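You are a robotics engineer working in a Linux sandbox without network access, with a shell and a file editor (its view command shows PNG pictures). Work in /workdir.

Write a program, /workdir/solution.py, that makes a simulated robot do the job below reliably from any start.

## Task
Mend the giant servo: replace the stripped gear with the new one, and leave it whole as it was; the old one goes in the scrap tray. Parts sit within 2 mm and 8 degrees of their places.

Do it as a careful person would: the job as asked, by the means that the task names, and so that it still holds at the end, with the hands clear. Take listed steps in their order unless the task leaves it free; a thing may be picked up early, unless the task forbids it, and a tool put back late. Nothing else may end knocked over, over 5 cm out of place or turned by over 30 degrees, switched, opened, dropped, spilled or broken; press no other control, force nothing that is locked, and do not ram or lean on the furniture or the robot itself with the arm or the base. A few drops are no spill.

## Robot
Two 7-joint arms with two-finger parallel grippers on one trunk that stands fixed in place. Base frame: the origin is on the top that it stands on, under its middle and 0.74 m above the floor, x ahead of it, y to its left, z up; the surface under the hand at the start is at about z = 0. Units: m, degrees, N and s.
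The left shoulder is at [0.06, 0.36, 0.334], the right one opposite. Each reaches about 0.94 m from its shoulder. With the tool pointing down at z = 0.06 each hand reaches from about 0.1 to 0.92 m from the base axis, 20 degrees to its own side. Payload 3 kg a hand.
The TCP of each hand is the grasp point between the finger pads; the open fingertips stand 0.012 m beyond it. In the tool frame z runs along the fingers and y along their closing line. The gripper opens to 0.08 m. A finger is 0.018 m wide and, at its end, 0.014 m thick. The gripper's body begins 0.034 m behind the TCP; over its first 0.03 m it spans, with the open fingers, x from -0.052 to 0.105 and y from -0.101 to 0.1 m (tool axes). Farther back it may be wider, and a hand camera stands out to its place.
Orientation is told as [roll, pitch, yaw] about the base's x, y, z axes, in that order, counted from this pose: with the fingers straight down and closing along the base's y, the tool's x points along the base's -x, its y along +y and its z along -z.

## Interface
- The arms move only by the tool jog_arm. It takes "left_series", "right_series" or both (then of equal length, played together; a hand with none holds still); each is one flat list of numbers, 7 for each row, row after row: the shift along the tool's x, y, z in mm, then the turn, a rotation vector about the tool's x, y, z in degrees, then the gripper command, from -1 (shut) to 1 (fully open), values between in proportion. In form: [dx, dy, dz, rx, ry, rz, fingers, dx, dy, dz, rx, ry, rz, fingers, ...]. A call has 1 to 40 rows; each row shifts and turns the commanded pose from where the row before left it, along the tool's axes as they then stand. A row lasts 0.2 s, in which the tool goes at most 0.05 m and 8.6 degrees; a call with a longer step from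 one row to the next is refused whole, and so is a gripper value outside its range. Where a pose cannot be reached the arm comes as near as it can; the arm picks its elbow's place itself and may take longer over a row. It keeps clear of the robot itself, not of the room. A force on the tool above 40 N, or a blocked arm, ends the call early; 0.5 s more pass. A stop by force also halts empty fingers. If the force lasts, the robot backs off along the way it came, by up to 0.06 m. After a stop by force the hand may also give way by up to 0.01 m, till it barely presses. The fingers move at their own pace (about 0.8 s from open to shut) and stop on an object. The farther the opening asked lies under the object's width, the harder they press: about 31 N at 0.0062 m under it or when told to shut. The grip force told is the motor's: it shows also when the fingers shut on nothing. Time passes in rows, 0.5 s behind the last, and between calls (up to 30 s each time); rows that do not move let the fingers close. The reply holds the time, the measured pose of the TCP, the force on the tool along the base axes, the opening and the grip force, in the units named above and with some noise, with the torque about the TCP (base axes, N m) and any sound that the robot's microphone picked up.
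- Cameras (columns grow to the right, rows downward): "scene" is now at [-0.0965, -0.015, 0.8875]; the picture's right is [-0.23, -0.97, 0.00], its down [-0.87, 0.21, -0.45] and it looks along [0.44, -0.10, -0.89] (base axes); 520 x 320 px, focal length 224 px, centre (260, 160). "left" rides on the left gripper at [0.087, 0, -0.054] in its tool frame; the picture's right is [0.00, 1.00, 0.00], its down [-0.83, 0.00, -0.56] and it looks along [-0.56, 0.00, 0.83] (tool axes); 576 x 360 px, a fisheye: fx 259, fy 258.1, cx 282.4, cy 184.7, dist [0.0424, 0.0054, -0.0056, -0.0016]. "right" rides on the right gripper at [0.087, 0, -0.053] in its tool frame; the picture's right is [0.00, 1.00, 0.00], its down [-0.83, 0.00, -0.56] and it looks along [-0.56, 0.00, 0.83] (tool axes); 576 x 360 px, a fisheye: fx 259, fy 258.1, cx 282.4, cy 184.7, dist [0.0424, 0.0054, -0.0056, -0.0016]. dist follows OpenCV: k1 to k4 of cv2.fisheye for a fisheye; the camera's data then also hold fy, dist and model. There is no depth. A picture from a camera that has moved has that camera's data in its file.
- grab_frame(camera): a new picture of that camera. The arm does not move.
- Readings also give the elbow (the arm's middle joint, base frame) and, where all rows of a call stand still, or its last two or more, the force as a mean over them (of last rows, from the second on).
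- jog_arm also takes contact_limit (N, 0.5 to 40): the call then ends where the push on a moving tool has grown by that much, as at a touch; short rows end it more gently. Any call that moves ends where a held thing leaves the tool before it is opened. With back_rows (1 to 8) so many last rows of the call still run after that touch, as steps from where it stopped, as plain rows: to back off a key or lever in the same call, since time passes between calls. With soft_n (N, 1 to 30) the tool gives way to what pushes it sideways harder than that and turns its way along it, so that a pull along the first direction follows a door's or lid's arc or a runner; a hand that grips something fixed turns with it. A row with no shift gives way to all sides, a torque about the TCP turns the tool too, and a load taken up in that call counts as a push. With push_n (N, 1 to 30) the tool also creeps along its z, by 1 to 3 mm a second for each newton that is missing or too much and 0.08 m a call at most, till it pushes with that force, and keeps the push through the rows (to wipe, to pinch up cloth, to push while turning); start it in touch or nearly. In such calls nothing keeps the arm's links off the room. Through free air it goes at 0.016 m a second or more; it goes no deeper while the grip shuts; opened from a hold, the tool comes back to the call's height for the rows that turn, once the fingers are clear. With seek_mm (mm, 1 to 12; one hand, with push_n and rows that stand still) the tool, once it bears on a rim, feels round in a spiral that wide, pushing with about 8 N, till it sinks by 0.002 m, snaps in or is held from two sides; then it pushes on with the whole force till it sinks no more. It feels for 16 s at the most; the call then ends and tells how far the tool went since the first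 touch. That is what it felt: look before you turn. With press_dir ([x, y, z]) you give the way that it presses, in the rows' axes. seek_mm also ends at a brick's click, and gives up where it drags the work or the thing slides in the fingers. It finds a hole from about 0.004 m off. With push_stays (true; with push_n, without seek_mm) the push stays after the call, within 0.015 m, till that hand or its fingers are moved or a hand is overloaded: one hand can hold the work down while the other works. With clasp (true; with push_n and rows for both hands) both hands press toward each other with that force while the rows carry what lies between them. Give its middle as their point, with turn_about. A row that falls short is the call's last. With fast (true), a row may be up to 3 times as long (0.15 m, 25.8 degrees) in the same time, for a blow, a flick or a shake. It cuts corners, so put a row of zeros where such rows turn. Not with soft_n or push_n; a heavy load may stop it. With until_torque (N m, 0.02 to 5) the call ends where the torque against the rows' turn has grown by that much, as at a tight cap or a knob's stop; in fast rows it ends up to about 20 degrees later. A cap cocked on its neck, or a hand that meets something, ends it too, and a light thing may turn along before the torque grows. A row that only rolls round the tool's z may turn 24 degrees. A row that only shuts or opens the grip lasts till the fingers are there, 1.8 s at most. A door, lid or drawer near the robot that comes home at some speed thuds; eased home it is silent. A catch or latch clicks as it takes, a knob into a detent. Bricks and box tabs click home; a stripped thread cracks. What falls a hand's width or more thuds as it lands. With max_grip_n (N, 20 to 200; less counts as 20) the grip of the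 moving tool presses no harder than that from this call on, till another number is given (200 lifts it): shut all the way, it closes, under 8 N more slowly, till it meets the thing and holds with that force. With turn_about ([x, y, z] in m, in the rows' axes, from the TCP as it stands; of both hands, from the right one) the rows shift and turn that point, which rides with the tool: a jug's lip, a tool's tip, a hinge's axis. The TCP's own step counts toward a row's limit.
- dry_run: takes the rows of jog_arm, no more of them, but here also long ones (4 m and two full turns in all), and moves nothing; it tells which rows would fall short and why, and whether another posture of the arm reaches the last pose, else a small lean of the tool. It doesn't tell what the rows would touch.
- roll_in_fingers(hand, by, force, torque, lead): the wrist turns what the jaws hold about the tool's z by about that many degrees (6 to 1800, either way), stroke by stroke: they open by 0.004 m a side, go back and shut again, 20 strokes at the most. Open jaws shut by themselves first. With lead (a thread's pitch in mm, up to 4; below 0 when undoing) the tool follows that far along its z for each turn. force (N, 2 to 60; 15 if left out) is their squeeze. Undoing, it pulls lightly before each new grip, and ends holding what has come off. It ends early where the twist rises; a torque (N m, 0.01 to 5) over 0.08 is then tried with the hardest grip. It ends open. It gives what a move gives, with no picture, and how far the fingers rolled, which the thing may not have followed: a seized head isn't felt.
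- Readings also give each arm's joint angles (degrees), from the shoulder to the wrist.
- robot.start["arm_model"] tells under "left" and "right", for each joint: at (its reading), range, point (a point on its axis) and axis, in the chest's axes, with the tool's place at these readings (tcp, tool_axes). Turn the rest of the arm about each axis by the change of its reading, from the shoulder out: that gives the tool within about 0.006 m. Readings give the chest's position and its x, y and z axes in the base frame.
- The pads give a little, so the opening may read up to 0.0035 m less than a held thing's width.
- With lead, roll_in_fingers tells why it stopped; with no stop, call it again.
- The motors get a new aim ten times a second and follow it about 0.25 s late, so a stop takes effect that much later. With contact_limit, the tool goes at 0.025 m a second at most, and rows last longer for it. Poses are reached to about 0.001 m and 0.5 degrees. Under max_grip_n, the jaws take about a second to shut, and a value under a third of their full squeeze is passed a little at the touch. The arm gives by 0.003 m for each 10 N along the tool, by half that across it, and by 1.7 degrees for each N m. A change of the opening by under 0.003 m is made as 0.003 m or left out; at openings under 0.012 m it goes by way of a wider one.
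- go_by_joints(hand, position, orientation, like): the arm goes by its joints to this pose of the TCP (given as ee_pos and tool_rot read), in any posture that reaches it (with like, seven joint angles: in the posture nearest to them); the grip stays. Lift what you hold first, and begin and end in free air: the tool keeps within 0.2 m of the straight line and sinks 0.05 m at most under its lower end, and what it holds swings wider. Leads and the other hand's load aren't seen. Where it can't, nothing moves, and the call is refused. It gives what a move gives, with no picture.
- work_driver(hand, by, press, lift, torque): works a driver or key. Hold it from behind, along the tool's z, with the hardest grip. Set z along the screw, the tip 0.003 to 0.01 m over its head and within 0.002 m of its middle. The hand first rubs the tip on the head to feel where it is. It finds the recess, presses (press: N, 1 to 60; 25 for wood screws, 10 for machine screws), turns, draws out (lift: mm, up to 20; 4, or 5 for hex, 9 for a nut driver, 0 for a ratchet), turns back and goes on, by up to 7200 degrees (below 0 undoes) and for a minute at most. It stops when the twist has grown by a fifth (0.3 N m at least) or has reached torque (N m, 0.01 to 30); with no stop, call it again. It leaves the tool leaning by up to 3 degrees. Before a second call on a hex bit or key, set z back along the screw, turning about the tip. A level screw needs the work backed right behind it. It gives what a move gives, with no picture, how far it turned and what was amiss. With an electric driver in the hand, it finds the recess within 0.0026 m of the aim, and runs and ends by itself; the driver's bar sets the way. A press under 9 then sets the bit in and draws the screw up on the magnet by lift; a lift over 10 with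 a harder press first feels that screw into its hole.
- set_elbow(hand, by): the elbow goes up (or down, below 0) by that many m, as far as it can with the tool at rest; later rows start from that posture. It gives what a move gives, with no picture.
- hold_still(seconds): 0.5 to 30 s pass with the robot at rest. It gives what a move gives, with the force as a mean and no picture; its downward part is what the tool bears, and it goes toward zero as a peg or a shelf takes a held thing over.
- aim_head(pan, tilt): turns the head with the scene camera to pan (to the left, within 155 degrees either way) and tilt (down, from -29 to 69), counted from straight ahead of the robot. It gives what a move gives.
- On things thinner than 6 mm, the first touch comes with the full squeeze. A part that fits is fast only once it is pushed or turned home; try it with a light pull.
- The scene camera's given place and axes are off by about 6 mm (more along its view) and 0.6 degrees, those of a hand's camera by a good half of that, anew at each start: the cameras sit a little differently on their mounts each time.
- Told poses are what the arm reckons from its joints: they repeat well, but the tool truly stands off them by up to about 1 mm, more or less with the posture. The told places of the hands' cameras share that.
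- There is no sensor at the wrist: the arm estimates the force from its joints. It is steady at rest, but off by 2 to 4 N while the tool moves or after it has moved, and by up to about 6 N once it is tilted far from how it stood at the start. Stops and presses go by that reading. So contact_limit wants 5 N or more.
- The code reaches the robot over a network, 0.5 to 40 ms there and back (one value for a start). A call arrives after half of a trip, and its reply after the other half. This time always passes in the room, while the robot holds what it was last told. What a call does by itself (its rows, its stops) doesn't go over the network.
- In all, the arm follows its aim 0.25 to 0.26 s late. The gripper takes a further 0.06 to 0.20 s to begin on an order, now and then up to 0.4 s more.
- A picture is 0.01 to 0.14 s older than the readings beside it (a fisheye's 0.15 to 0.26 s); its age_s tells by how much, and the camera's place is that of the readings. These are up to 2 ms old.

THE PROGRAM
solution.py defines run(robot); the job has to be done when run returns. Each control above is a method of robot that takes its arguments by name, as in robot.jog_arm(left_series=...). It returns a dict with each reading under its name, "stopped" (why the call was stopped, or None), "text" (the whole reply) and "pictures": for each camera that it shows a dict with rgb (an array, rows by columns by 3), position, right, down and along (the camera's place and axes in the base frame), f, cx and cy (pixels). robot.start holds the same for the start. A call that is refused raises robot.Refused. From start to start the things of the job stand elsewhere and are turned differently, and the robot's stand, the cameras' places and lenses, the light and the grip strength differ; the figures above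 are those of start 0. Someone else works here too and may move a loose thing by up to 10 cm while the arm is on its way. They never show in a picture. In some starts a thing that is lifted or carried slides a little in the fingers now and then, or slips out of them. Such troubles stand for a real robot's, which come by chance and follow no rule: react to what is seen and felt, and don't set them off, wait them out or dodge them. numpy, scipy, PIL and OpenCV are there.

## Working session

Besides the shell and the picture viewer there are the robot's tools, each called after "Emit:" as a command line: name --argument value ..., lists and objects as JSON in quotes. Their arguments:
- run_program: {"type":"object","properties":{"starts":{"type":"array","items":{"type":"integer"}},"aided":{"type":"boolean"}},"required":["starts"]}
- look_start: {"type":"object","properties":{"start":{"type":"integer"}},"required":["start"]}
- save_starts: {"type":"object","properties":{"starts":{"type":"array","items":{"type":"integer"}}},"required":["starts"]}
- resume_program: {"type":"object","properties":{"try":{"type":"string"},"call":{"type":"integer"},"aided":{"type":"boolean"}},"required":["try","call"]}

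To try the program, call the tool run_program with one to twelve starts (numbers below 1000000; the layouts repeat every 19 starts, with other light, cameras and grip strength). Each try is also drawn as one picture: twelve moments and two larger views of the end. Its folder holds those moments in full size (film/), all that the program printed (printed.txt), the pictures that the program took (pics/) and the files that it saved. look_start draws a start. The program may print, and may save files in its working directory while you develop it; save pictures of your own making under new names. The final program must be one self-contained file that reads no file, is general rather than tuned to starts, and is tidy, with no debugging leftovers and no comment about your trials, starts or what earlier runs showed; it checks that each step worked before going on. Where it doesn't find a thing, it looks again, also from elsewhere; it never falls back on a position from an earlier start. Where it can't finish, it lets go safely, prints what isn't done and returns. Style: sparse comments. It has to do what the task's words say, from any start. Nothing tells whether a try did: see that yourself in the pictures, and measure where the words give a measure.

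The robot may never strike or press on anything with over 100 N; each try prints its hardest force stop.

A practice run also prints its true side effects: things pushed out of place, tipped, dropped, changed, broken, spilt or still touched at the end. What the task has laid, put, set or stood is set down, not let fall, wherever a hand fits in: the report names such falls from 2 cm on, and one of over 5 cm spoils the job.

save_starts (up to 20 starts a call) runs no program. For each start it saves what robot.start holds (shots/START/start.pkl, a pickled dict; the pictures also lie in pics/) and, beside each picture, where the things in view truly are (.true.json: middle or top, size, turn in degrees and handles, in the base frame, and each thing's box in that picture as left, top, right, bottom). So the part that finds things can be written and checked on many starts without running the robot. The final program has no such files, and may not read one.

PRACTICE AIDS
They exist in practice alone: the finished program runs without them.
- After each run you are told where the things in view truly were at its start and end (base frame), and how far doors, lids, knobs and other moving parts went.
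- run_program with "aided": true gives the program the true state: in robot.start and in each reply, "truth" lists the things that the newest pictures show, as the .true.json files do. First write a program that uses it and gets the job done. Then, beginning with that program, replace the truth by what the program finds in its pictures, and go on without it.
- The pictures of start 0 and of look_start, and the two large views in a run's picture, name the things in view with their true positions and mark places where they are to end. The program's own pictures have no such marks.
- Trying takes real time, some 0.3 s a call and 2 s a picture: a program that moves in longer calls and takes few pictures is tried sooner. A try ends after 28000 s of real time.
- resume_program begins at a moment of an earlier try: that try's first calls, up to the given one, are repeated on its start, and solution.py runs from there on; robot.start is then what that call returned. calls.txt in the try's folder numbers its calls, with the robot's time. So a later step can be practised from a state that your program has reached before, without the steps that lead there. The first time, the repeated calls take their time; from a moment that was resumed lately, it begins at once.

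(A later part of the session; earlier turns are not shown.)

Emit:
run_program --starts '[2,3,4,5,6,7,8,9,13,15]' --aided true

```text
start 2: the program ran to its end; ended at 308 s after 211 calls; force stops 0; side effects: none; picture: runs/027_start2/film.png
truly, at the start (base frame, m): new gear middle [0.255, -0.04, 0.03], turned -90.0 degrees; gear cover middle [0.275, 0.11, 0.083], turned -90.0 degrees; servo wheel middle [0.275, 0.091, 0.107], turned -90.0 degrees; scrap tray top [0.355, -0.14, 0.019], turned -90.0 degrees; giant servo leaflet middle [0.573, -0.008, 0.133], turned -92.0 degrees; scrap tray middle [0.355, -0.14, 0.026], turned -90.0 degrees; servo board middle [0.315, 0.11, 0.015], turned -90.0 degrees; giant servo middle [0.275, 0.11, 0.054], turned -90.0 degrees; club t-shirt middle [0.444, -0.365, 0.035], its own corners (two of the hem, then the upper outer ends) [[0.363, -0.36, 0.002], [0.439, -0.342, 0.001], [0.46, -0.463, 0.001], [0.383, -0.292, 0.003]], the middle of its top edge [0.536, -0.418, 0.002], 17% lying open
truly, at the end (base frame, m): new gear middle [0.274, 0.129, 0.079], turned -89.0 degrees; gear cover middle [0.274, 0.11, 0.083], turned -90.0 degrees; servo wheel middle [0.274, 0.091, 0.107], turned -90.0 degrees; stripped gear middle [0.354, -0.142, 0.024], turned -180.0 degrees; scrap tray top [0.355, -0.14, 0.019], turned -90.0 degrees; giant servo middle [0.274, 0.11, 0.054], turned -90.0 degrees; servo board middle [0.315, 0.11, 0.015], turned -90.0 degrees; giant servo leaflet middle [0.573, -0.008, 0.133], turned -92.0 degrees; scrap tray middle [0.355, -0.14, 0.026], turned -90.0 degrees
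Done: the servo is whole with the new gear in it, and the stripped gear is in the tray.

start 3: the program ran to its end; ended at 313 s after 222 calls; force stops 0; side effects: none; picture: runs/027_start3/film.png
truly, at the start (base frame, m): new gear middle [0.205, -0.09, 0.03], turned -90.0 degrees; gear cover middle [0.225, 0.06, 0.083], turned -90.0 degrees; servo wheel middle [0.225, 0.041, 0.107], turned -90.0 degrees; scrap tray top [0.305, -0.19, 0.019], turned -90.0 degrees; giant servo leaflet middle [0.54, 0.023, 0.133], turned -87.0 degrees; spares box leaflet middle [0.864, 0.62, 0.273], turned -90.0 degrees; scrap tray middle [0.305, -0.19, 0.026], turned -90.0 degrees; club t-shirt middle [0.394, -0.415, 0.035], its own corners (two of the hem, then the upper outer ends) [[0.313, -0.41, 0.002], [0.389, -0.392, 0.001], [0.41, -0.513, 0.001], [0.333, -0.342, 0.003]], the middle of its top edge [0.486, -0.468, 0.002], 17% lying open
truly, at the end (base frame, m): gear cover middle [0.225, 0.06, 0.083], turned -90.0 degrees; servo wheel middle [0.226, 0.041, 0.107], turned -90.0 degrees; stripped gear middle [0.303, -0.191, 0.024], turned 180.0 degrees; scrap tray top [0.305, -0.19, 0.019], turned -90.0 degrees; giant servo middle [0.225, 0.06, 0.054], turned -90.0 degrees; servo board middle [0.265, 0.06, 0.015], turned -90.0 degrees; giant servo leaflet middle [0.54, 0.023, 0.133], turned -87.0 degrees; scrap tray middle [0.305, -0.19, 0.026], turned -90.0 degrees
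Done: the servo is whole with the new gear in it, and the stripped gear is in the tray.

start 4: the program ran to its end; ended at 301 s after 206 calls; force stops 0; side effects: none; picture: runs/027_start4/film.png
truly, at the start (base frame, m): new gear middle [0.255, -0.04, 0.03], turned -90.0 degrees; gear cover middle [0.275, 0.11, 0.083], turned -90.0 degrees; servo wheel middle [0.275, 0.091, 0.107], turned -90.0 degrees; scrap tray top [0.355, -0.14, 0.019], turned -90.0 degrees; giant servo leaflet middle [0.596, 0.143, 0.133], turned -91.0 degrees; scrap tray middle [0.355, -0.14, 0.026], turned -90.0 degrees; club t-shirt middle [0.444, -0.365, 0.035], its own corners (two of the hem, then the upper outer ends) [[0.363, -0.361, 0.002], [0.439, -0.342, 0.001], [0.46, -0.463, 0.001], [0.383, -0.292, 0.003]], the middle of its top edge [0.535, -0.418, 0.002], 17% lying open; giant servo middle [0.275, 0.11, 0.054], turned -90.0 degrees; servo board middle [0.315, 0.11, 0.015], turned -90.0 degrees
truly, at the end (base frame, m): gear cover middle [0.275, 0.11, 0.083], turned -90.0 degrees; servo wheel middle [0.275, 0.091, 0.107], turned -90.0 degrees; stripped gear middle [0.354, -0.14, 0.024], turned -179.0 degrees; scrap tray top [0.355, -0.14, 0.019], turned -90.0 degrees; giant servo middle [0.275, 0.11, 0.054], turned -90.0 degrees; servo board middle [0.315, 0.11, 0.015], turned -90.0 degrees; giant servo leaflet middle [0.596, 0.143, 0.133], turned -91.0 degrees; scrap tray middle [0.355, -0.14, 0.026], turned -90.0 degrees
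Done: the servo is whole with the new gear in it, and the stripped gear is in the tray.

start 5: the program ran to its end; ended at 305 s after 211 calls; force stops 0; side effects: none; picture: runs/027_start5/film.png
truly, at the start (base frame, m): new gear middle [0.255, -0.04, 0.03], turned -90.0 degrees; gear cover middle [0.275, 0.11, 0.083], turned -90.0 degrees; servo wheel middle [0.275, 0.091, 0.107], turned -90.0 degrees; scrap tray top [0.355, -0.14, 0.019], turned -90.0 degrees; giant servo leaflet middle [0.57, 0.045, 0.133], turned -89.0 degrees; scrap tray middle [0.355, -0.14, 0.026], turned -90.0 degrees; club t-shirt middle [0.444, -0.365, 0.035], its own corners (two of the hem, then the upper outer ends) [[0.363, -0.36, 0.002], [0.439, -0.342, 0.001], [0.46, -0.463, 0.001], [0.383, -0.292, 0.003]], the middle of its top edge [0.536, -0.418, 0.002], 17% lying open; servo board middle [0.315, 0.11, 0.015], turned -90.0 degrees
truly, at the end (base frame, m): new gear middle [0.274, 0.129, 0.079], turned -90.0 degrees; gear cover middle [0.275, 0.11, 0.083], turned -90.0 degrees; servo wheel middle [0.274, 0.091, 0.107], turned -90.0 degrees; stripped gear middle [0.355, -0.142, 0.024], turned 180.0 degrees; scrap tray top [0.355, -0.14, 0.019], turned -90.0 degrees; giant servo middle [0.275, 0.11, 0.054], turned -90.0 degrees; servo board middle [0.315, 0.11, 0.015], turned -90.0 degrees; giant servo leaflet middle [0.57, 0.045, 0.133], turned -89.0 degrees; scrap tray middle [0.355, -0.14, 0.026], turned -90.0 degrees
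Done: the servo is whole with the new gear in it, and the stripped gear is in the tray.

start 6: the program ran to its end; ended at 308 s after 213 calls; force stops 0; side effects: none; picture: runs/027_start6/film.png
truly, at the start (base frame, m): new gear middle [0.255, -0.04, 0.03], turned -90.0 degrees; gear cover middle [0.275, 0.11, 0.083], turned -90.0 degrees; servo wheel middle [0.275, 0.091, 0.107], turned -90.0 degrees; scrap tray top [0.355, -0.14, 0.019], turned -90.0 degrees; giant servo leaflet middle [0.575, 0.085, 0.133], turned -83.0 degrees; scrap tray middle [0.355, -0.14, 0.026], turned -90.0 degrees; club t-shirt middle [0.444, -0.365, 0.035], its own corners (two of the hem, then the upper outer ends) [[0.363, -0.361, 0.002], [0.439, -0.342, 0.001], [0.46, -0.463, 0.001], [0.383, -0.292, 0.003]], the middle of its top edge [0.535, -0.418, 0.002], 17% lying open; spares box leaflet middle [0.914, 0.67, 0.273], turned -90.0 degrees; servo board middle [0.315, 0.11, 0.015], turned -90.0 degrees; giant servo middle [0.275, 0.11, 0.054], turned -90.0 degrees
truly, at the end (base frame, m): gear cover middle [0.275, 0.11, 0.083], turned -90.0 degrees; servo wheel middle [0.275, 0.09, 0.107], turned -90.0 degrees; stripped gear middle [0.356, -0.143, 0.024], turned 180.0 degrees; scrap tray top [0.355, -0.14, 0.019], turned -90.0 degrees; giant servo middle [0.275, 0.11, 0.054], turned -90.0 degrees; servo board middle [0.315, 0.11, 0.015], turned -90.0 degrees; giant servo leaflet middle [0.575, 0.085, 0.133], turned -83.0 degrees; scrap tray middle [0.355, -0.14, 0.026], turned -90.0 degrees
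Done: the servo is whole with the new gear in it, and the stripped gear is in the tray.

start 7: the program ran to its end; ended at 314 s after 218 calls; force stops 0; side effects: none; picture: runs/027_start7/film.png
truly, at the start (base frame, m): new gear middle [0.255, -0.04, 0.03], turned -90.0 degrees; output gear middle [0.275, 0.091, 0.096], turned -90.0 degrees; gear cover middle [0.275, 0.11, 0.083], turned -90.0 degrees; servo wheel middle [0.275, 0.091, 0.107], turned -90.0 degrees; scrap tray top [0.355, -0.14, 0.019], turned -90.0 degrees; scrap tray middle [0.355, -0.14, 0.026], turned -90.0 degrees; giant servo leaflet middle [0.565, 0.125, 0.133], turned -94.0 degrees; club t-shirt middle [0.444, -0.365, 0.035], its own corners (two of the hem, then the upper outer ends) [[0.363, -0.361, 0.002], [0.439, -0.342, 0.001], [0.46, -0.463, 0.001], [0.383, -0.292, 0.003]], the middle of its top edge [0.535, -0.418, 0.002], 17% lying open; servo board middle [0.315, 0.11, 0.015], turned -90.0 degrees; giant servo middle [0.275, 0.11, 0.054], turned -90.0 degrees
truly, at the end (base frame, m): gear cover middle [0.275, 0.11, 0.083], turned -90.0 degrees; servo wheel middle [0.275, 0.091, 0.107], turned -90.0 degrees; stripped gear middle [0.355, -0.139, 0.024], turned 180.0 degrees; scrap tray top [0.355, -0.14, 0.019], turned -90.0 degrees; giant servo middle [0.275, 0.11, 0.054], turned -90.0 degrees; servo board middle [0.315, 0.11, 0.015], turned -90.0 degrees; giant servo leaflet middle [0.565, 0.125, 0.133], turned -94.0 degrees; scrap tray middle [0.355, -0.14, 0.026], turned -90.0 degrees
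Done: the servo is whole with the new gear in it, and the stripped gear is in the tray.

start 8: the program ran to its end; ended at 582 s after 368 calls; force stops 0; side effects: none; picture: runs/027_start8/film.png
truly, at the start (base frame, m): new gear middle [0.255, -0.04, 0.03], turned -90.0 degrees; gear cover middle [0.275, 0.11, 0.083], turned -90.0 degrees; servo wheel middle [0.275, 0.091, 0.107], turned -90.0 degrees; scrap tray top [0.355, -0.14, 0.019], turned -90.0 degrees; scrap tray middle [0.355, -0.14, 0.026], turned -90.0 degrees; giant servo leaflet middle [0.581, 0.144, 0.133], turned -98.0 degrees; club t-shirt middle [0.444, -0.365, 0.035], its own corners (two of the hem, then the upper outer ends) [[0.363, -0.36, 0.002], [0.439, -0.342, 0.001], [0.46, -0.463, 0.001], [0.383, -0.292, 0.003]], the middle of its top edge [0.536, -0.418, 0.002], 17% lying open; servo board middle [0.315, 0.11, 0.015], turned -90.0 degrees; giant servo middle [0.275, 0.11, 0.054], turned -90.0 degrees
truly, at the end (base frame, m): gear cover middle [0.274, 0.11, 0.083], turned -91.0 degrees; servo wheel middle [0.274, 0.091, 0.107], turned -102.0 degrees; stripped gear middle [0.352, -0.14, 0.024], turned 180.0 degrees; scrap tray top [0.355, -0.14, 0.019], turned -90.0 degrees; giant servo middle [0.274, 0.11, 0.054], turned -90.0 degrees; servo board middle [0.315, 0.11, 0.015], turned -90.0 degrees; giant servo leaflet middle [0.581, 0.144, 0.133], turned -98.0 degrees; scrap tray middle [0.355, -0.14, 0.026], turned -90.0 degrees
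Trying again: stopped in row 6 (right hand): the held thing left the tool; the commanded pose is now the measured one
Trying again: stopped in row 26 (right hand): the arm was blocked; the commanded pose is now the measured one
Trying again: stopped in row 4 (right hand): the arm was blocked (forearm on something outside); the commanded pose is now the measured one
Done: the servo is whole with the new gear in it, and the stripped gear is in the tray.

start 9: the program ran to its end; ended at 308 s after 215 calls; force stops 0; side effects: none; picture: runs/027_start9/film.png
truly, at the start (base frame, m): new gear middle [0.255, -0.04, 0.03], turned -90.0 degrees; gear cover middle [0.275, 0.11, 0.083], turned -90.0 degrees; servo wheel middle [0.275, 0.091, 0.107], turned -90.0 degrees; scrap tray top [0.355, -0.14, 0.019], turned -90.0 degrees; giant servo leaflet middle [0.585, 0.213, 0.133], turned -82.0 degrees; scrap tray middle [0.355, -0.14, 0.026], turned -90.0 degrees; club t-shirt middle [0.444, -0.365, 0.035], its own corners (two of the hem, then the upper outer ends) [[0.363, -0.36, 0.002], [0.439, -0.342, 0.001], [0.46, -0.463, 0.001], [0.383, -0.292, 0.003]], the middle of its top edge [0.536, -0.418, 0.002], 17% lying open
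truly, at the end (base frame, m): gear cover middle [0.275, 0.11, 0.083], turned -90.0 degrees; servo wheel middle [0.275, 0.091, 0.107], turned -90.0 degrees; stripped gear middle [0.352, -0.141, 0.024], turned -179.0 degrees; scrap tray top [0.355, -0.14, 0.019], turned -90.0 degrees; giant servo middle [0.275, 0.11, 0.054], turned -90.0 degrees; servo board middle [0.315, 0.11, 0.015], turned -90.0 degrees; giant servo leaflet middle [0.585, 0.213, 0.133], turned -82.0 degrees; scrap tray middle [0.355, -0.14, 0.026], turned -90.0 degrees
Done: the servo is whole with the new gear in it, and the stripped gear is in the tray.

start 13: the program ran to its end; ended at 311 s after 215 calls; force stops 0; side effects: none; picture: runs/027_start13/film.png
truly, at the start (base frame, m): new gear middle [0.205, -0.04, 0.03], turned -90.0 degrees; gear cover middle [0.225, 0.11, 0.083], turned -90.0 degrees; servo wheel middle [0.225, 0.091, 0.107], turned -90.0 degrees; scrap tray top [0.305, -0.14, 0.019], turned -90.0 degrees; giant servo leaflet middle [0.529, 0.102, 0.133], turned -90.0 degrees; scrap tray middle [0.305, -0.14, 0.026], turned -90.0 degrees; club t-shirt middle [0.394, -0.365, 0.035], its own corners (two of the hem, then the upper outer ends) [[0.313, -0.361, 0.002], [0.389, -0.342, 0.001], [0.41, -0.463, 0.001], [0.333, -0.292, 0.003]], the middle of its top edge [0.485, -0.418, 0.002], 17% lying open
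truly, at the end (base frame, m): new gear middle [0.225, 0.129, 0.079], turned -90.0 degrees; gear cover middle [0.225, 0.11, 0.083], turned -90.0 degrees; servo wheel middle [0.225, 0.091, 0.107], turned -90.0 degrees; stripped gear middle [0.304, -0.14, 0.024], turned -179.0 degrees; scrap tray top [0.305, -0.14, 0.019], turned -90.0 degrees; giant servo middle [0.225, 0.11, 0.054], turned -90.0 degrees; servo board middle [0.265, 0.11, 0.015], turned -90.0 degrees; giant servo leaflet middle [0.529, 0.102, 0.133], turned -90.0 degrees; scrap tray middle [0.305, -0.14, 0.026], turned -90.0 degrees
Done: the servo is whole with the new gear in it, and the stripped gear is in the tray.

start 15: the program ran to its end; ended at 308 s after 215 calls; force stops 0; side effects: none; picture: runs/027_start15/film.png
truly, at the start (base frame, m): new gear middle [0.255, -0.04, 0.03], turned -90.0 degrees; gear cover middle [0.275, 0.11, 0.083], turned -90.0 degrees; servo wheel middle [0.275, 0.091, 0.107], turned -90.0 degrees; scrap tray top [0.355, -0.14, 0.019], turned -90.0 degrees; giant servo leaflet middle [0.594, 0.092, 0.133], turned -87.0 degrees; scrap tray middle [0.355, -0.14, 0.026], turned -90.0 degrees; giant servo middle [0.275, 0.11, 0.054], turned -90.0 degrees; servo board middle [0.315, 0.11, 0.015], turned -90.0 degrees; club t-shirt middle [0.444, -0.365, 0.035], its own corners (two of the hem, then the upper outer ends) [[0.363, -0.361, 0.002], [0.439, -0.342, 0.001], [0.46, -0.463, 0.001], [0.383, -0.292, 0.003]], the middle of its top edge [0.535, -0.418, 0.002], 17% lying open
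truly, at the end (base frame, m): new gear middle [0.275, 0.129, 0.079], turned -112.0 degrees; gear cover middle [0.275, 0.11, 0.083], turned -90.0 degrees; servo wheel middle [0.275, 0.091, 0.107], turned -90.0 degrees; stripped gear middle [0.353, -0.14, 0.024], turned -180.0 degrees; scrap tray top [0.355, -0.14, 0.019], turned -90.0 degrees; giant servo middle [0.275, 0.11, 0.054], turned -90.0 degrees; servo board middle [0.315, 0.11, 0.015], turned -90.0 degrees; giant servo leaflet middle [0.594, 0.092, 0.133], turned -87.0 degrees; scrap tray middle [0.355, -0.14, 0.026], turned -90.0 degrees
Done: the servo is whole with the new gear in it, and the stripped gear is in the tray.
```

```bash
cd /workdir; python3 dev/ev.py runs/027_* | cut -c1-200; grep -n -A90 "SLIP" runs/027_start8/dev.txt | grep -v "leaflet" | cut -c1-220 | head -120
```

```text
== runs/027_start13 215
== runs/027_start15 215
  slide 88 brass gear [ 0.5 -0.5 -0.4 12.  -1. ] z 39.0
  slide 127 new gear [ -0.2   0.3  -0.9 -22.    4. ] z 115.0
  slide 166 output gear [ -0.5   0.3  -0.1 -15.    0. ] z 116.0
== runs/027_start2 211
   X[147] t=221.1 ['the right tool went since the first touch: [0.0002, -0.0005, -0.0109]', 'stopped in row 2 (right hand): it sank and bears again, or i
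== runs/027_start3 222
   X[136] t=201.4 ['the right tool went since the first touch: [-0.0006, -0.0007, -0.013]', 'stopped in row 2 (right hand): it sank and bears again, or i
   X[154] t=225.0 ['the right tool went since the first touch: [-0.0006, -0.0006, -0.0111]', 'stopped in row 2 (right hand): it sank and bears again, or 
== runs/027_start4 206
  slide 142 brass gear [ -0.2  -0.3  -0.9 -15.9   0. ] z 115.0
   X[124] t=190.7 ['the right tool went since the first touch: [-0.0002, -0.0002, -0.0122]', 'stopped in row 2 (right hand): it sank and bears again, or 
   X[144] t=215.6 ['the right tool went since the first touch: [-0.0004, -0.0007, -0.011]', 'stopped in row 2 (right hand): it sank and bears again, or i
== runs/027_start5 211
   X[129] t=196.2 ['the right tool went since the first touch: [0.0, -0.0004, -0.0121]', 'stopped in row 2 (right hand): it sank and bears again, or is h
== runs/027_start6 213
   X[207] t=298.5 ['the right tool went since the first touch: [-0.0009, -0.0015, -0.0036]', 'stopped in row 2 (right hand): it sank and bears again, or 
== runs/027_start7 218
   X[133] t=202.0 ['the right tool went since the first touch: [0.0001, -0.0005, -0.0125]', 'stopped in row 2 (right hand): it sank and bears again, or i
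== runs/027_start8 368
  slide 73 output gear [-0.  -0.6 -1.  -8.   0. ] z 40.0
   186 ['SLIP', 'cover', 'stopped in row 6 (right hand): the held thing left the tool; the commanded pose is now the measured one', [334.8, 4.7, 146.7, 90.5, 0.2, -0.1]]
  moved 187 gear cover [288, -8, 42, -110.0, 175] -> [302, -13, 36, -116.0, 146] hand [334.4   4.9 146.9]
  moved 187 servo wheel [284, 1, 22, -94.0, 5] -> [288, 1, 25, -104.0, 34] hand [334.4   4.9 146.9]
  moved 201 gear cover [302, -14, 36, -116.0, 146] -> [302, -14, 50, -116.0, 146] hand [305.9 -16.   54. ]
  moved 201 servo wheel [288, 1, 25, -104.0, 33] -> [283, 4, 22, -102.0, 0] hand [305.9 -16.   54. ]
  moved 204 gear cover [302, -14, 50, -116.0, 146] -> [346, 5, 74, -29.0, 144] hand [345.1   2.4  79. ]
   204 ['SLIP', 'cover', 'stopped in row 26 (right hand): the arm was blocked; the commanded pose is now the measured one', [345.1, 2.4, 79.0, 242.6, 50.1, 1.8]]
  moved 205 gear cover [346, 5, 74, -29.0, 144] -> [344, 6, 86, -29.0, 144] hand [343.7   3.6  91.5]
  moved 207 gear cover [344, 6, 86, -29.0, 144] -> [344, 6, 80, -28.0, 144] hand [343.3   4.3  85.1]
  moved 210 gear cover [342, 7, 82, -28.0, 144] -> [343, 19, 80, -28.0, 144] hand [342.7  16.9  84.8]
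  moved 211 gear cover [343, 19, 80, -28.0, 144] -> [343, 19, 95, -28.0, 144] hand [342.8  16.6 100.4]
  moved 214 gear cover [343, 19, 95, -28.0, 144] -> [345, 21, 74, -28.0, 143] hand [344.5  18.4  78.6]
  moved 215 gear cover [345, 21, 74, -28.0, 143] -> [354, 35, 29, -30.0, 180] hand [344.5  18.4  78.6]
  moved 269 gear cover [449, 65, 401, 180.0, 90] -> [449, 113, 401, 180.0, 90] hand [449.7  50.1 400.6]
  moved 270 gear cover [449, 113, 401, 180.0, 90] -> [449, 298, 385, -180.0, 0] hand [449.7  50.1 400.6]
   276 ['SLIP', 'cover', 'stopped in row 4 (right hand): the arm was blocked (forearm on something outside); the commanded pose is now the measured one', [459.4, -201.4, 399.5, 
  moved 277 gear cover [449, 299, 385, -180.0, 1] -> [449, 299, 401, -180.0, 1] hand [ 459.3 -201.4  399.5]
  moved 279 gear cover [449, 299, 401, -180.0, 1] -> [345, 270, 50, 91.0, 1] hand [ 459.4 -201.4  399.5]
  moved 280 gear cover [345, 270, 50, 91.0, 1] -> [346, 270, 29, 91.0, 0] hand [ 459.4 -201.2  399.5]
  moved 339 output gear [274, 91, 96, -99.0, 0] -> [274, 90, 96, -106.0, 0] hand [273.4 140.3 144.4]
   X[150] t=226.3 ['the right tool went since the first touch: [0.0002, -0.0005, -0.0109]', 'stopped in row 2 (right hand): it sank and bears again, or i
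   X[186] t=269.7 ['stopped in row 6 (right hand): the held thing left the tool; the commanded pose is now the measured one']
   X[204] t=309.0 ['the right forearm leant on something, up to 74 N', 'hardest press of base, trunk or arm so far: 48 N', 'stopped in row 26 (right hand
   X[205] t=310.7 ['the right forearm leant on something, up to 35 N', 'hardest press of base, trunk or arm so far: 48 N', 'stopped in row 6 (right hand)
   X[207] t=312.7 ['the right forearm leant on something, up to 34 N', 'hardest press of base, trunk or arm so far: 48 N', 'stopped in row 2 (right hand)
   X[208] t=313.6 ['the right forearm leant on something, up to 35 N', 'hardest press of base, trunk or arm so far: 48 N', 'stopped in row 3 (right hand)
   X[210] t=316.4 ['the right forearm leant on something, up to 23 N', 'hardest press of base, trunk or arm so far: 48 N', 'stopped in row 2 (right hand)
   X[214] t=321.3 ['the right forearm leant on something, up to 31 N', 'hardest press of base, trunk or arm so far: 48 N', 'stopped in row 3 (right hand)
   X[276] t=424.2 ['the right forearm leant on something, up to 74 N', 'hardest press of base, trunk or arm so far: 55 N', 'stopped in row 4 (right hand)
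   X[327] t=509.5 ['right hand out of reach, approached as far as the arm can: row 17 (row 17: joint 3, 7 at its end (1 is at the shoulder); short by 0.0
   X[328] t=512.7 ['the right tool went since the first touch: [0.0007, -0.0008, -0.0071]', 'hardest press of base, trunk or arm so far: 55 N', 'stopped 
   X[329] t=523.5 ['right hand out of reach, approached as far as the arm can: row 2 (row 2: joint 3, 7 at its end (1 is at the shoulder); short by 0.0 m
   X[330] t=529.5 ['right hand out of reach, approached as far as the arm can: row 1, 2 (row 1: joint 3, 7 at its end (1 is at the shoulder); short by 0.
== runs/027_start9 215
107:[186] SLIP cover stopped in row 6 (right hand): the held thing left the tool; the commanded pose is now the measured one [334.8   4.7 146.7  90.5   0.2  -0.1]
108-      T[187] gear cover [302, -13, 36, -116.0, 146] 
109-      T[187] servo wheel [288, 1, 25, -104.0, 34] 
110-[190] lead cover [317.18  -4.41  22.  ] 0.979
111-[196] examined cover [306.88 -16.03  37.8 ] 98.521 0.658 0.931 [ 302.  -13.   36. -116.  146.]
112-[197] tip [ 306.35  -15.77   40.16 -206.51  -20.      0.  ] 78.521
113-      T[200] gear cover [302, -14, 36, -116.0, 146] rel [-4.4  1.6 -4.1]
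114-      T[200] servo wheel [288, 1, 25, -104.0, 33] rel [-18.4  16.6 -15.1]
115-[200] gripped [306.4 -15.6  40.1 153.7 -20.    0. ] [12.35  0.   -4.73] 73.4 [ 0.6 -0.6  2. ]
116-      T[201] gear cover [302, -14, 50, -116.0, 146] rel [-3.9  2.  -4. ]
117-      T[201] servo wheel [283, 4, 22, -102.0, 0] 
118-      D right hand would fall short: row 5, 6, 7 (row 5: the arm would meet the other arm; short by 0.004 m and 1.0 degrees; no clear posture reache
119-      X[204] t=309.0 ['the right forearm leant on something, up to 74 N', 'hardest press of base, trunk or arm so far: 48 N', 'stopped in row 26 (right hand): the arm was blocked; the commanded pose is now the measur
120-      T[204] gear cover [346, 5, 74, -29.0, 144] rel [ 0.9  2.6 -5. ]
121-Trying again: stopped in row 26 (right hand): the arm was blocked; the commanded pose is now the measured one
122:[204] SLIP cover stopped in row 26 (right hand): the arm was blocked; the commanded pose is now the measured one [345.1   2.4  79.  242.6  50.1   1.8]
123-      X[205] t=310.7 ['the right forearm leant on something, up to 35 N', 'hardest press of base, trunk or arm so far: 48 N', 'stopped in row 6 (right hand): the arm was blocked; the commanded pose is now the measure
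124-      T[205] gear cover [344, 6, 86, -29.0, 144] rel [ 0.3  2.4 -5.5]
125-      X[207] t=312.7 ['the right forearm leant on something, up to 34 N', 'hardest press of base, trunk or arm so far: 48 N', 'stopped in row 2 (right hand): the arm was blocked; the commanded pose is now the measure
126-      T[207] gear cover [344, 6, 80, -28.0, 144] rel [ 0.7  1.7 -5.1]
127-      X[208] t=313.6 ['the right forearm leant on something, up to 35 N', 'hardest press of base, trunk or arm so far: 48 N', 'stopped in row 3 (right hand): the arm was blocked; the commanded pose is now the measure
128-      T[208] gear cover [343, 7, 82, -28.0, 144] rel [ 1.1  2.4 -4.9]
129-      T[209] gear cover [342, 7, 82, -28.0, 144] rel [ 0.1  2.4 -4.9]
130-      X[210] t=316.4 ['the right forearm leant on something, up to 23 N', 'hardest press of base, trunk or arm so far: 48 N', 'stopped in row 2 (right hand): the arm was blocked; the commanded pose is now the measure
131-      T[210] gear cover [343, 19, 80, -28.0, 144] rel [ 0.3  2.1 -4.8]
132-      X[211] t=318.3 ['hardest press of base, trunk or arm so far: 48 N']
133-      T[211] gear cover [343, 19, 95, -28.0, 144] rel [ 0.2  2.4 -5.4]
134-      D right hand would fall short: row 5, 6, 7 (row 5: the arm would meet the other arm; short by 0.027 m and 15.0 degrees; no clear posture reach
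135-      X[214] t=321.3 ['the right forearm leant on something, up to 31 N', 'hardest press of base, trunk or arm so far: 48 N', 'stopped in row 3 (right hand): the arm was blocked (forearm on something outside); the co
136-      T[214] gear cover [345, 21, 74, -28.0, 143] rel [ 0.5  2.6 -4.6]
137-      X[215] t=322.3 ['hardest press of base, trunk or arm so far: 48 N']
138-      T[215] gear cover [354, 35, 29, -30.0, 180] 
139-      X[216] t=324.4 ['hardest press of base, trunk or arm so far: 48 N']
140-      X[217] t=333.0 ['hardest press of base, trunk or arm so far: 48 N']
141-[219] lead cover [347.18  39.59  22.  ] 0.947
142-      X[220] t=337.0 ['hardest press of base, trunk or arm so far: 48 N']
143-      X[226] t=344.8 ['hardest press of base, trunk or arm so far: 48 N']
144-      X[232] t=352.2 ['hardest press of base, trunk or arm so far: 48 N']
145-[237] examined cover [353.11  34.93  28.18] 177.57 0.893 0.925 [354.  35.  29. -30. 180.]
146-      X[239] t=364.3 ['hardest press of base, trunk or arm so far: 48 N']
147-      X[244] t=368.9 ['hardest press of base, trunk or arm so far: 48 N']
148-      X[245] t=369.7 ['hardest press of base, trunk or arm so far: 48 N']
149-      X[246] t=370.4 ['hardest press of base, trunk or arm so far: 48 N']
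150-      X[247] t=372.8 ['hardest press of base, trunk or arm so far: 48 N']
151-      X[248] t=373.5 ['hardest press of base, trunk or arm so far: 48 N']
152-      X[249] t=374.3 ['hardest press of base, trunk or arm so far: 48 N']
153-      X[250] t=375.0 ['hardest press of base, trunk or arm so far: 48 N']
154-      X[251] t=376.2 ['hardest press of base, trunk or arm so far: 48 N']
155-      T[251] gear cover [353, 35, 29, -30.0, 180] rel [  0.2   0.4 -14. ]
156-[251] gripped [352.8  34.6  43.  150.3  -0.1   0.2] [-0.11 -0.    0.  ] 34.0 [-1.  -1.1 -0.5]
157-      X[252] t=377.9 ['hardest press of base, trunk or arm so far: 48 N']
158-      T[252] gear cover [353, 35, 42, -30.0, 180] rel [  0.    0.5 -14.3]
159-      X[253] t=384.1 ['hardest press of base, trunk or arm so far: 48 N']
160-      T[253] gear cover [450, -120, 387, -180.0, 180] rel [ -0.4   0.  -14.1]
161-      T[254] gear cover [450, -119, 387, -180.0, 180] rel [ -0.4   0.6 -13.9]
162-      X[258] t=392.3 ['hardest press of base, trunk or arm so far: 48 N']
163-      T[258] gear cover [449, 65, 401, 180.0, 90] rel [-0.6 14.9  0.9]
164-      X[259] t=397.8 ['hardest press of base, trunk or arm so far: 48 N']
165-      X[260] t=398.6 ['hardest press of base, trunk or arm so far: 48 N']
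166-      X[261] t=399.3 ['hardest press of base, trunk or arm so far: 48 N']
167-      X[262] t=400.1 ['hardest press of base, trunk or arm so far: 48 N']
168-      X[263] t=402.8 ['hardest press of base, trunk or arm so far: 48 N']
169-      X[264] t=403.6 ['hardest press of base, trunk or arm so far: 48 N']
170-      X[265] t=404.3 ['hardest press of base, trunk or arm so far: 48 N']
171-      X[266] t=405.1 ['hardest press of base, trunk or arm so far: 48 N']
172-      X[267] t=406.5 ['hardest press of base, trunk or arm so far: 48 N']
173-[267] both [449.6  50.1 400.1  -0.4  60.2  89.7] [449.8  77.6 400.   -0.4  59.9 -90.2] [-1.4 -1.2  8.7] [-3.6  0.  -2.4] 34.0 34.4
174-      X[268] t=407.5 ['hardest press of base, trunk or arm so far: 48 N']
175-      X[269] t=409.4 ['hardest press of base, trunk or arm so far: 48 N']
176-      T[269] gear cover [449, 113, 401, 180.0, 90] 
177-      X[270] t=414.0 ['hardest press of base, trunk or arm so far: 48 N']
178-      T[270] gear cover [449, 298, 385, -180.0, 0] 
179-      X[271] t=418.5 ['hardest press of base, trunk or arm so far: 48 N']
180-      T[271] gear cover [449, 299, 385, -180.0, 1] 
181-      X[276] t=424.2 ['the right forearm leant on something, up to 74 N', 'hardest press of base, trunk or arm so far: 55 N', 'stopped in row 4 (right hand): the arm was blocked (forearm on something outside); the co
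182-Trying again: stopped in row 4 (right hand): the arm was blocked (forearm on something outside); the commanded pose is now the measured one
183:[276] SLIP cover stopped in row 4 (right hand): the arm was blocked (forearm on something outside); the commanded pose is now the measured one [ 459.4 -201.4  399.5    0.3    0.1   -0.1]
184-      X[277] t=426.2 ['hardest press of base, trunk or arm so far: 55 N']
185-      T[277] gear cover [449, 299, 401, -180.0, 1] 
186-      X[279] t=431.1 ['hardest press of base, trunk or arm so far: 55 N']
187-      T[279] gear cover [345, 270, 50, 91.0, 1] 
188-      X[280] t=434.2 ['hardest press of base, trunk or arm so far: 55 N']
189-      T[280] gear cover [346, 270, 29, 91.0, 0] 
190-[280] down True [   1.82   -1.69    0.6  -359.97    0.1     0.2 ] 34.2
191-      X[281] t=435.1 ['hardest press of base, trunk or arm so far: 55 N']
192-      X[282] t=436.7 ['hardest press of base, trunk or arm so far: 55 N']
193-      X[283] t=437.6 ['hardest press of base, trunk or arm so far: 55 N']
194-      X[284] t=440.0 ['hardest press of base, trunk or arm so far: 55 N']
195-      X[289] t=447.9 ['hardest press of base, trunk or arm so far: 55 N']
196-      X[290] t=449.3 ['hardest press of base, trunk or arm so far: 55 N']
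197-      X[291] t=450.3 ['hardest press of base, trunk or arm so far: 55 N']
198-      X[292] t=451.8 ['hardest press of base, trunk or arm so far: 55 N']
199-      X[293] t=454.8 ['hardest press of base, trunk or arm so far: 55 N']
200-[294] lead cover [351.18 251.59  22.  ] 0.533
201-      X[295] t=457.7 ['hardest press of base, trunk or arm so far: 55 N']
202-      X[301] t=465.4 ['hardest press of base, trunk or arm so far: 55 N']
203-      X[307] t=473.1 ['hardest press of base, trunk or arm so far: 55 N']
204-[310] examined cover [345.91 269.96  28.07] 0.296 1.158 0.975 [346. 270.  29.  91.   0.]
205-      X[312] t=484.4 ['hardest press of base, trunk or arm so far: 55 N']
206-    measure cover [-0.3  -0.04  0.    0.06  0.    0.  ] 0.85
207-      X[316] t=488.1 ['hardest press of base, trunk or arm so far: 55 N']
208-      X[318] t=492.3 ['hardest press of base, trunk or arm so far: 55 N']
209-      X[319] t=493.0 ['hardest press of base, trunk or arm so far: 55 N']
210-      X[320] t=493.8 ['hardest press of base, trunk or arm so far: 55 N']
211-      X[321] t=494.5 ['hardest press of base, trunk or arm so far: 55 N']
212-      X[322] t=495.7 ['hardest press of base, trunk or arm so far: 55 N']
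213-[322] gripped [346.1 270.2  33.3  91.    0.1   0.1] [ -0.24   0.   -18.3 ] 34.5 [-0.2 -0.7 -1.3]
214-      X[323] t=497.4 ['hardest press of base, trunk or arm so far: 55 N']
215-      T[323] gear cover [345, 270, 44, 91.0, 0] rel [-0.3 -0.2 -4.4]
216-      X[324] t=504.0 ['hardest press of base, trunk or arm so far: 55 N']
217-      T[324] gear cover [273, 110, 145, -90.0, 0] rel [-0.1  0.8 -4. ]
218-      X[325] t=504.8 ['hardest press of base, trunk or arm so far: 55 N']
219-      T[325] gear cover [273, 111, 145, -90.0, 0] rel [-1.   0.6 -4.1]
220-      X[326] t=505.5 ['hardest press of base, trunk or arm so far: 55 N']
221-      T[326] gear cover [274, 110, 144, -90.0, 0] rel [ 0.   0.4 -4.9]
222-      X[327] t=509.5 ['right hand out of reach, approached as far as the arm can: row 17 (row 17: joint 3, 7 at its end (1 is at the shoulder); short by 0.004 m and 1.0 degr', 'hardest press of base, trunk or arm so 
223-      T[327] gear cover [272, 110, 107, -90.0, 1] rel [-0.5  0.4 -4.8]
224-[327] insert 0 [-1.45 -0.12 24.5  -0.37 -0.7   0.8 ] [ 0.2 -1.8 -0.5]
225-      X[328] t=512.7 ['the right tool went since the first touch: [0.0007, -0.0008, -0.0071]', 'hardest press of base, trunk or arm so far: 55 N', 'stopped in row 2 (right hand): it sank and bears again, or is held f
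226-      T[328] gear cover [273, 110, 95, -91.0, 2] rel [-0.4  0.7 -4.3]
```

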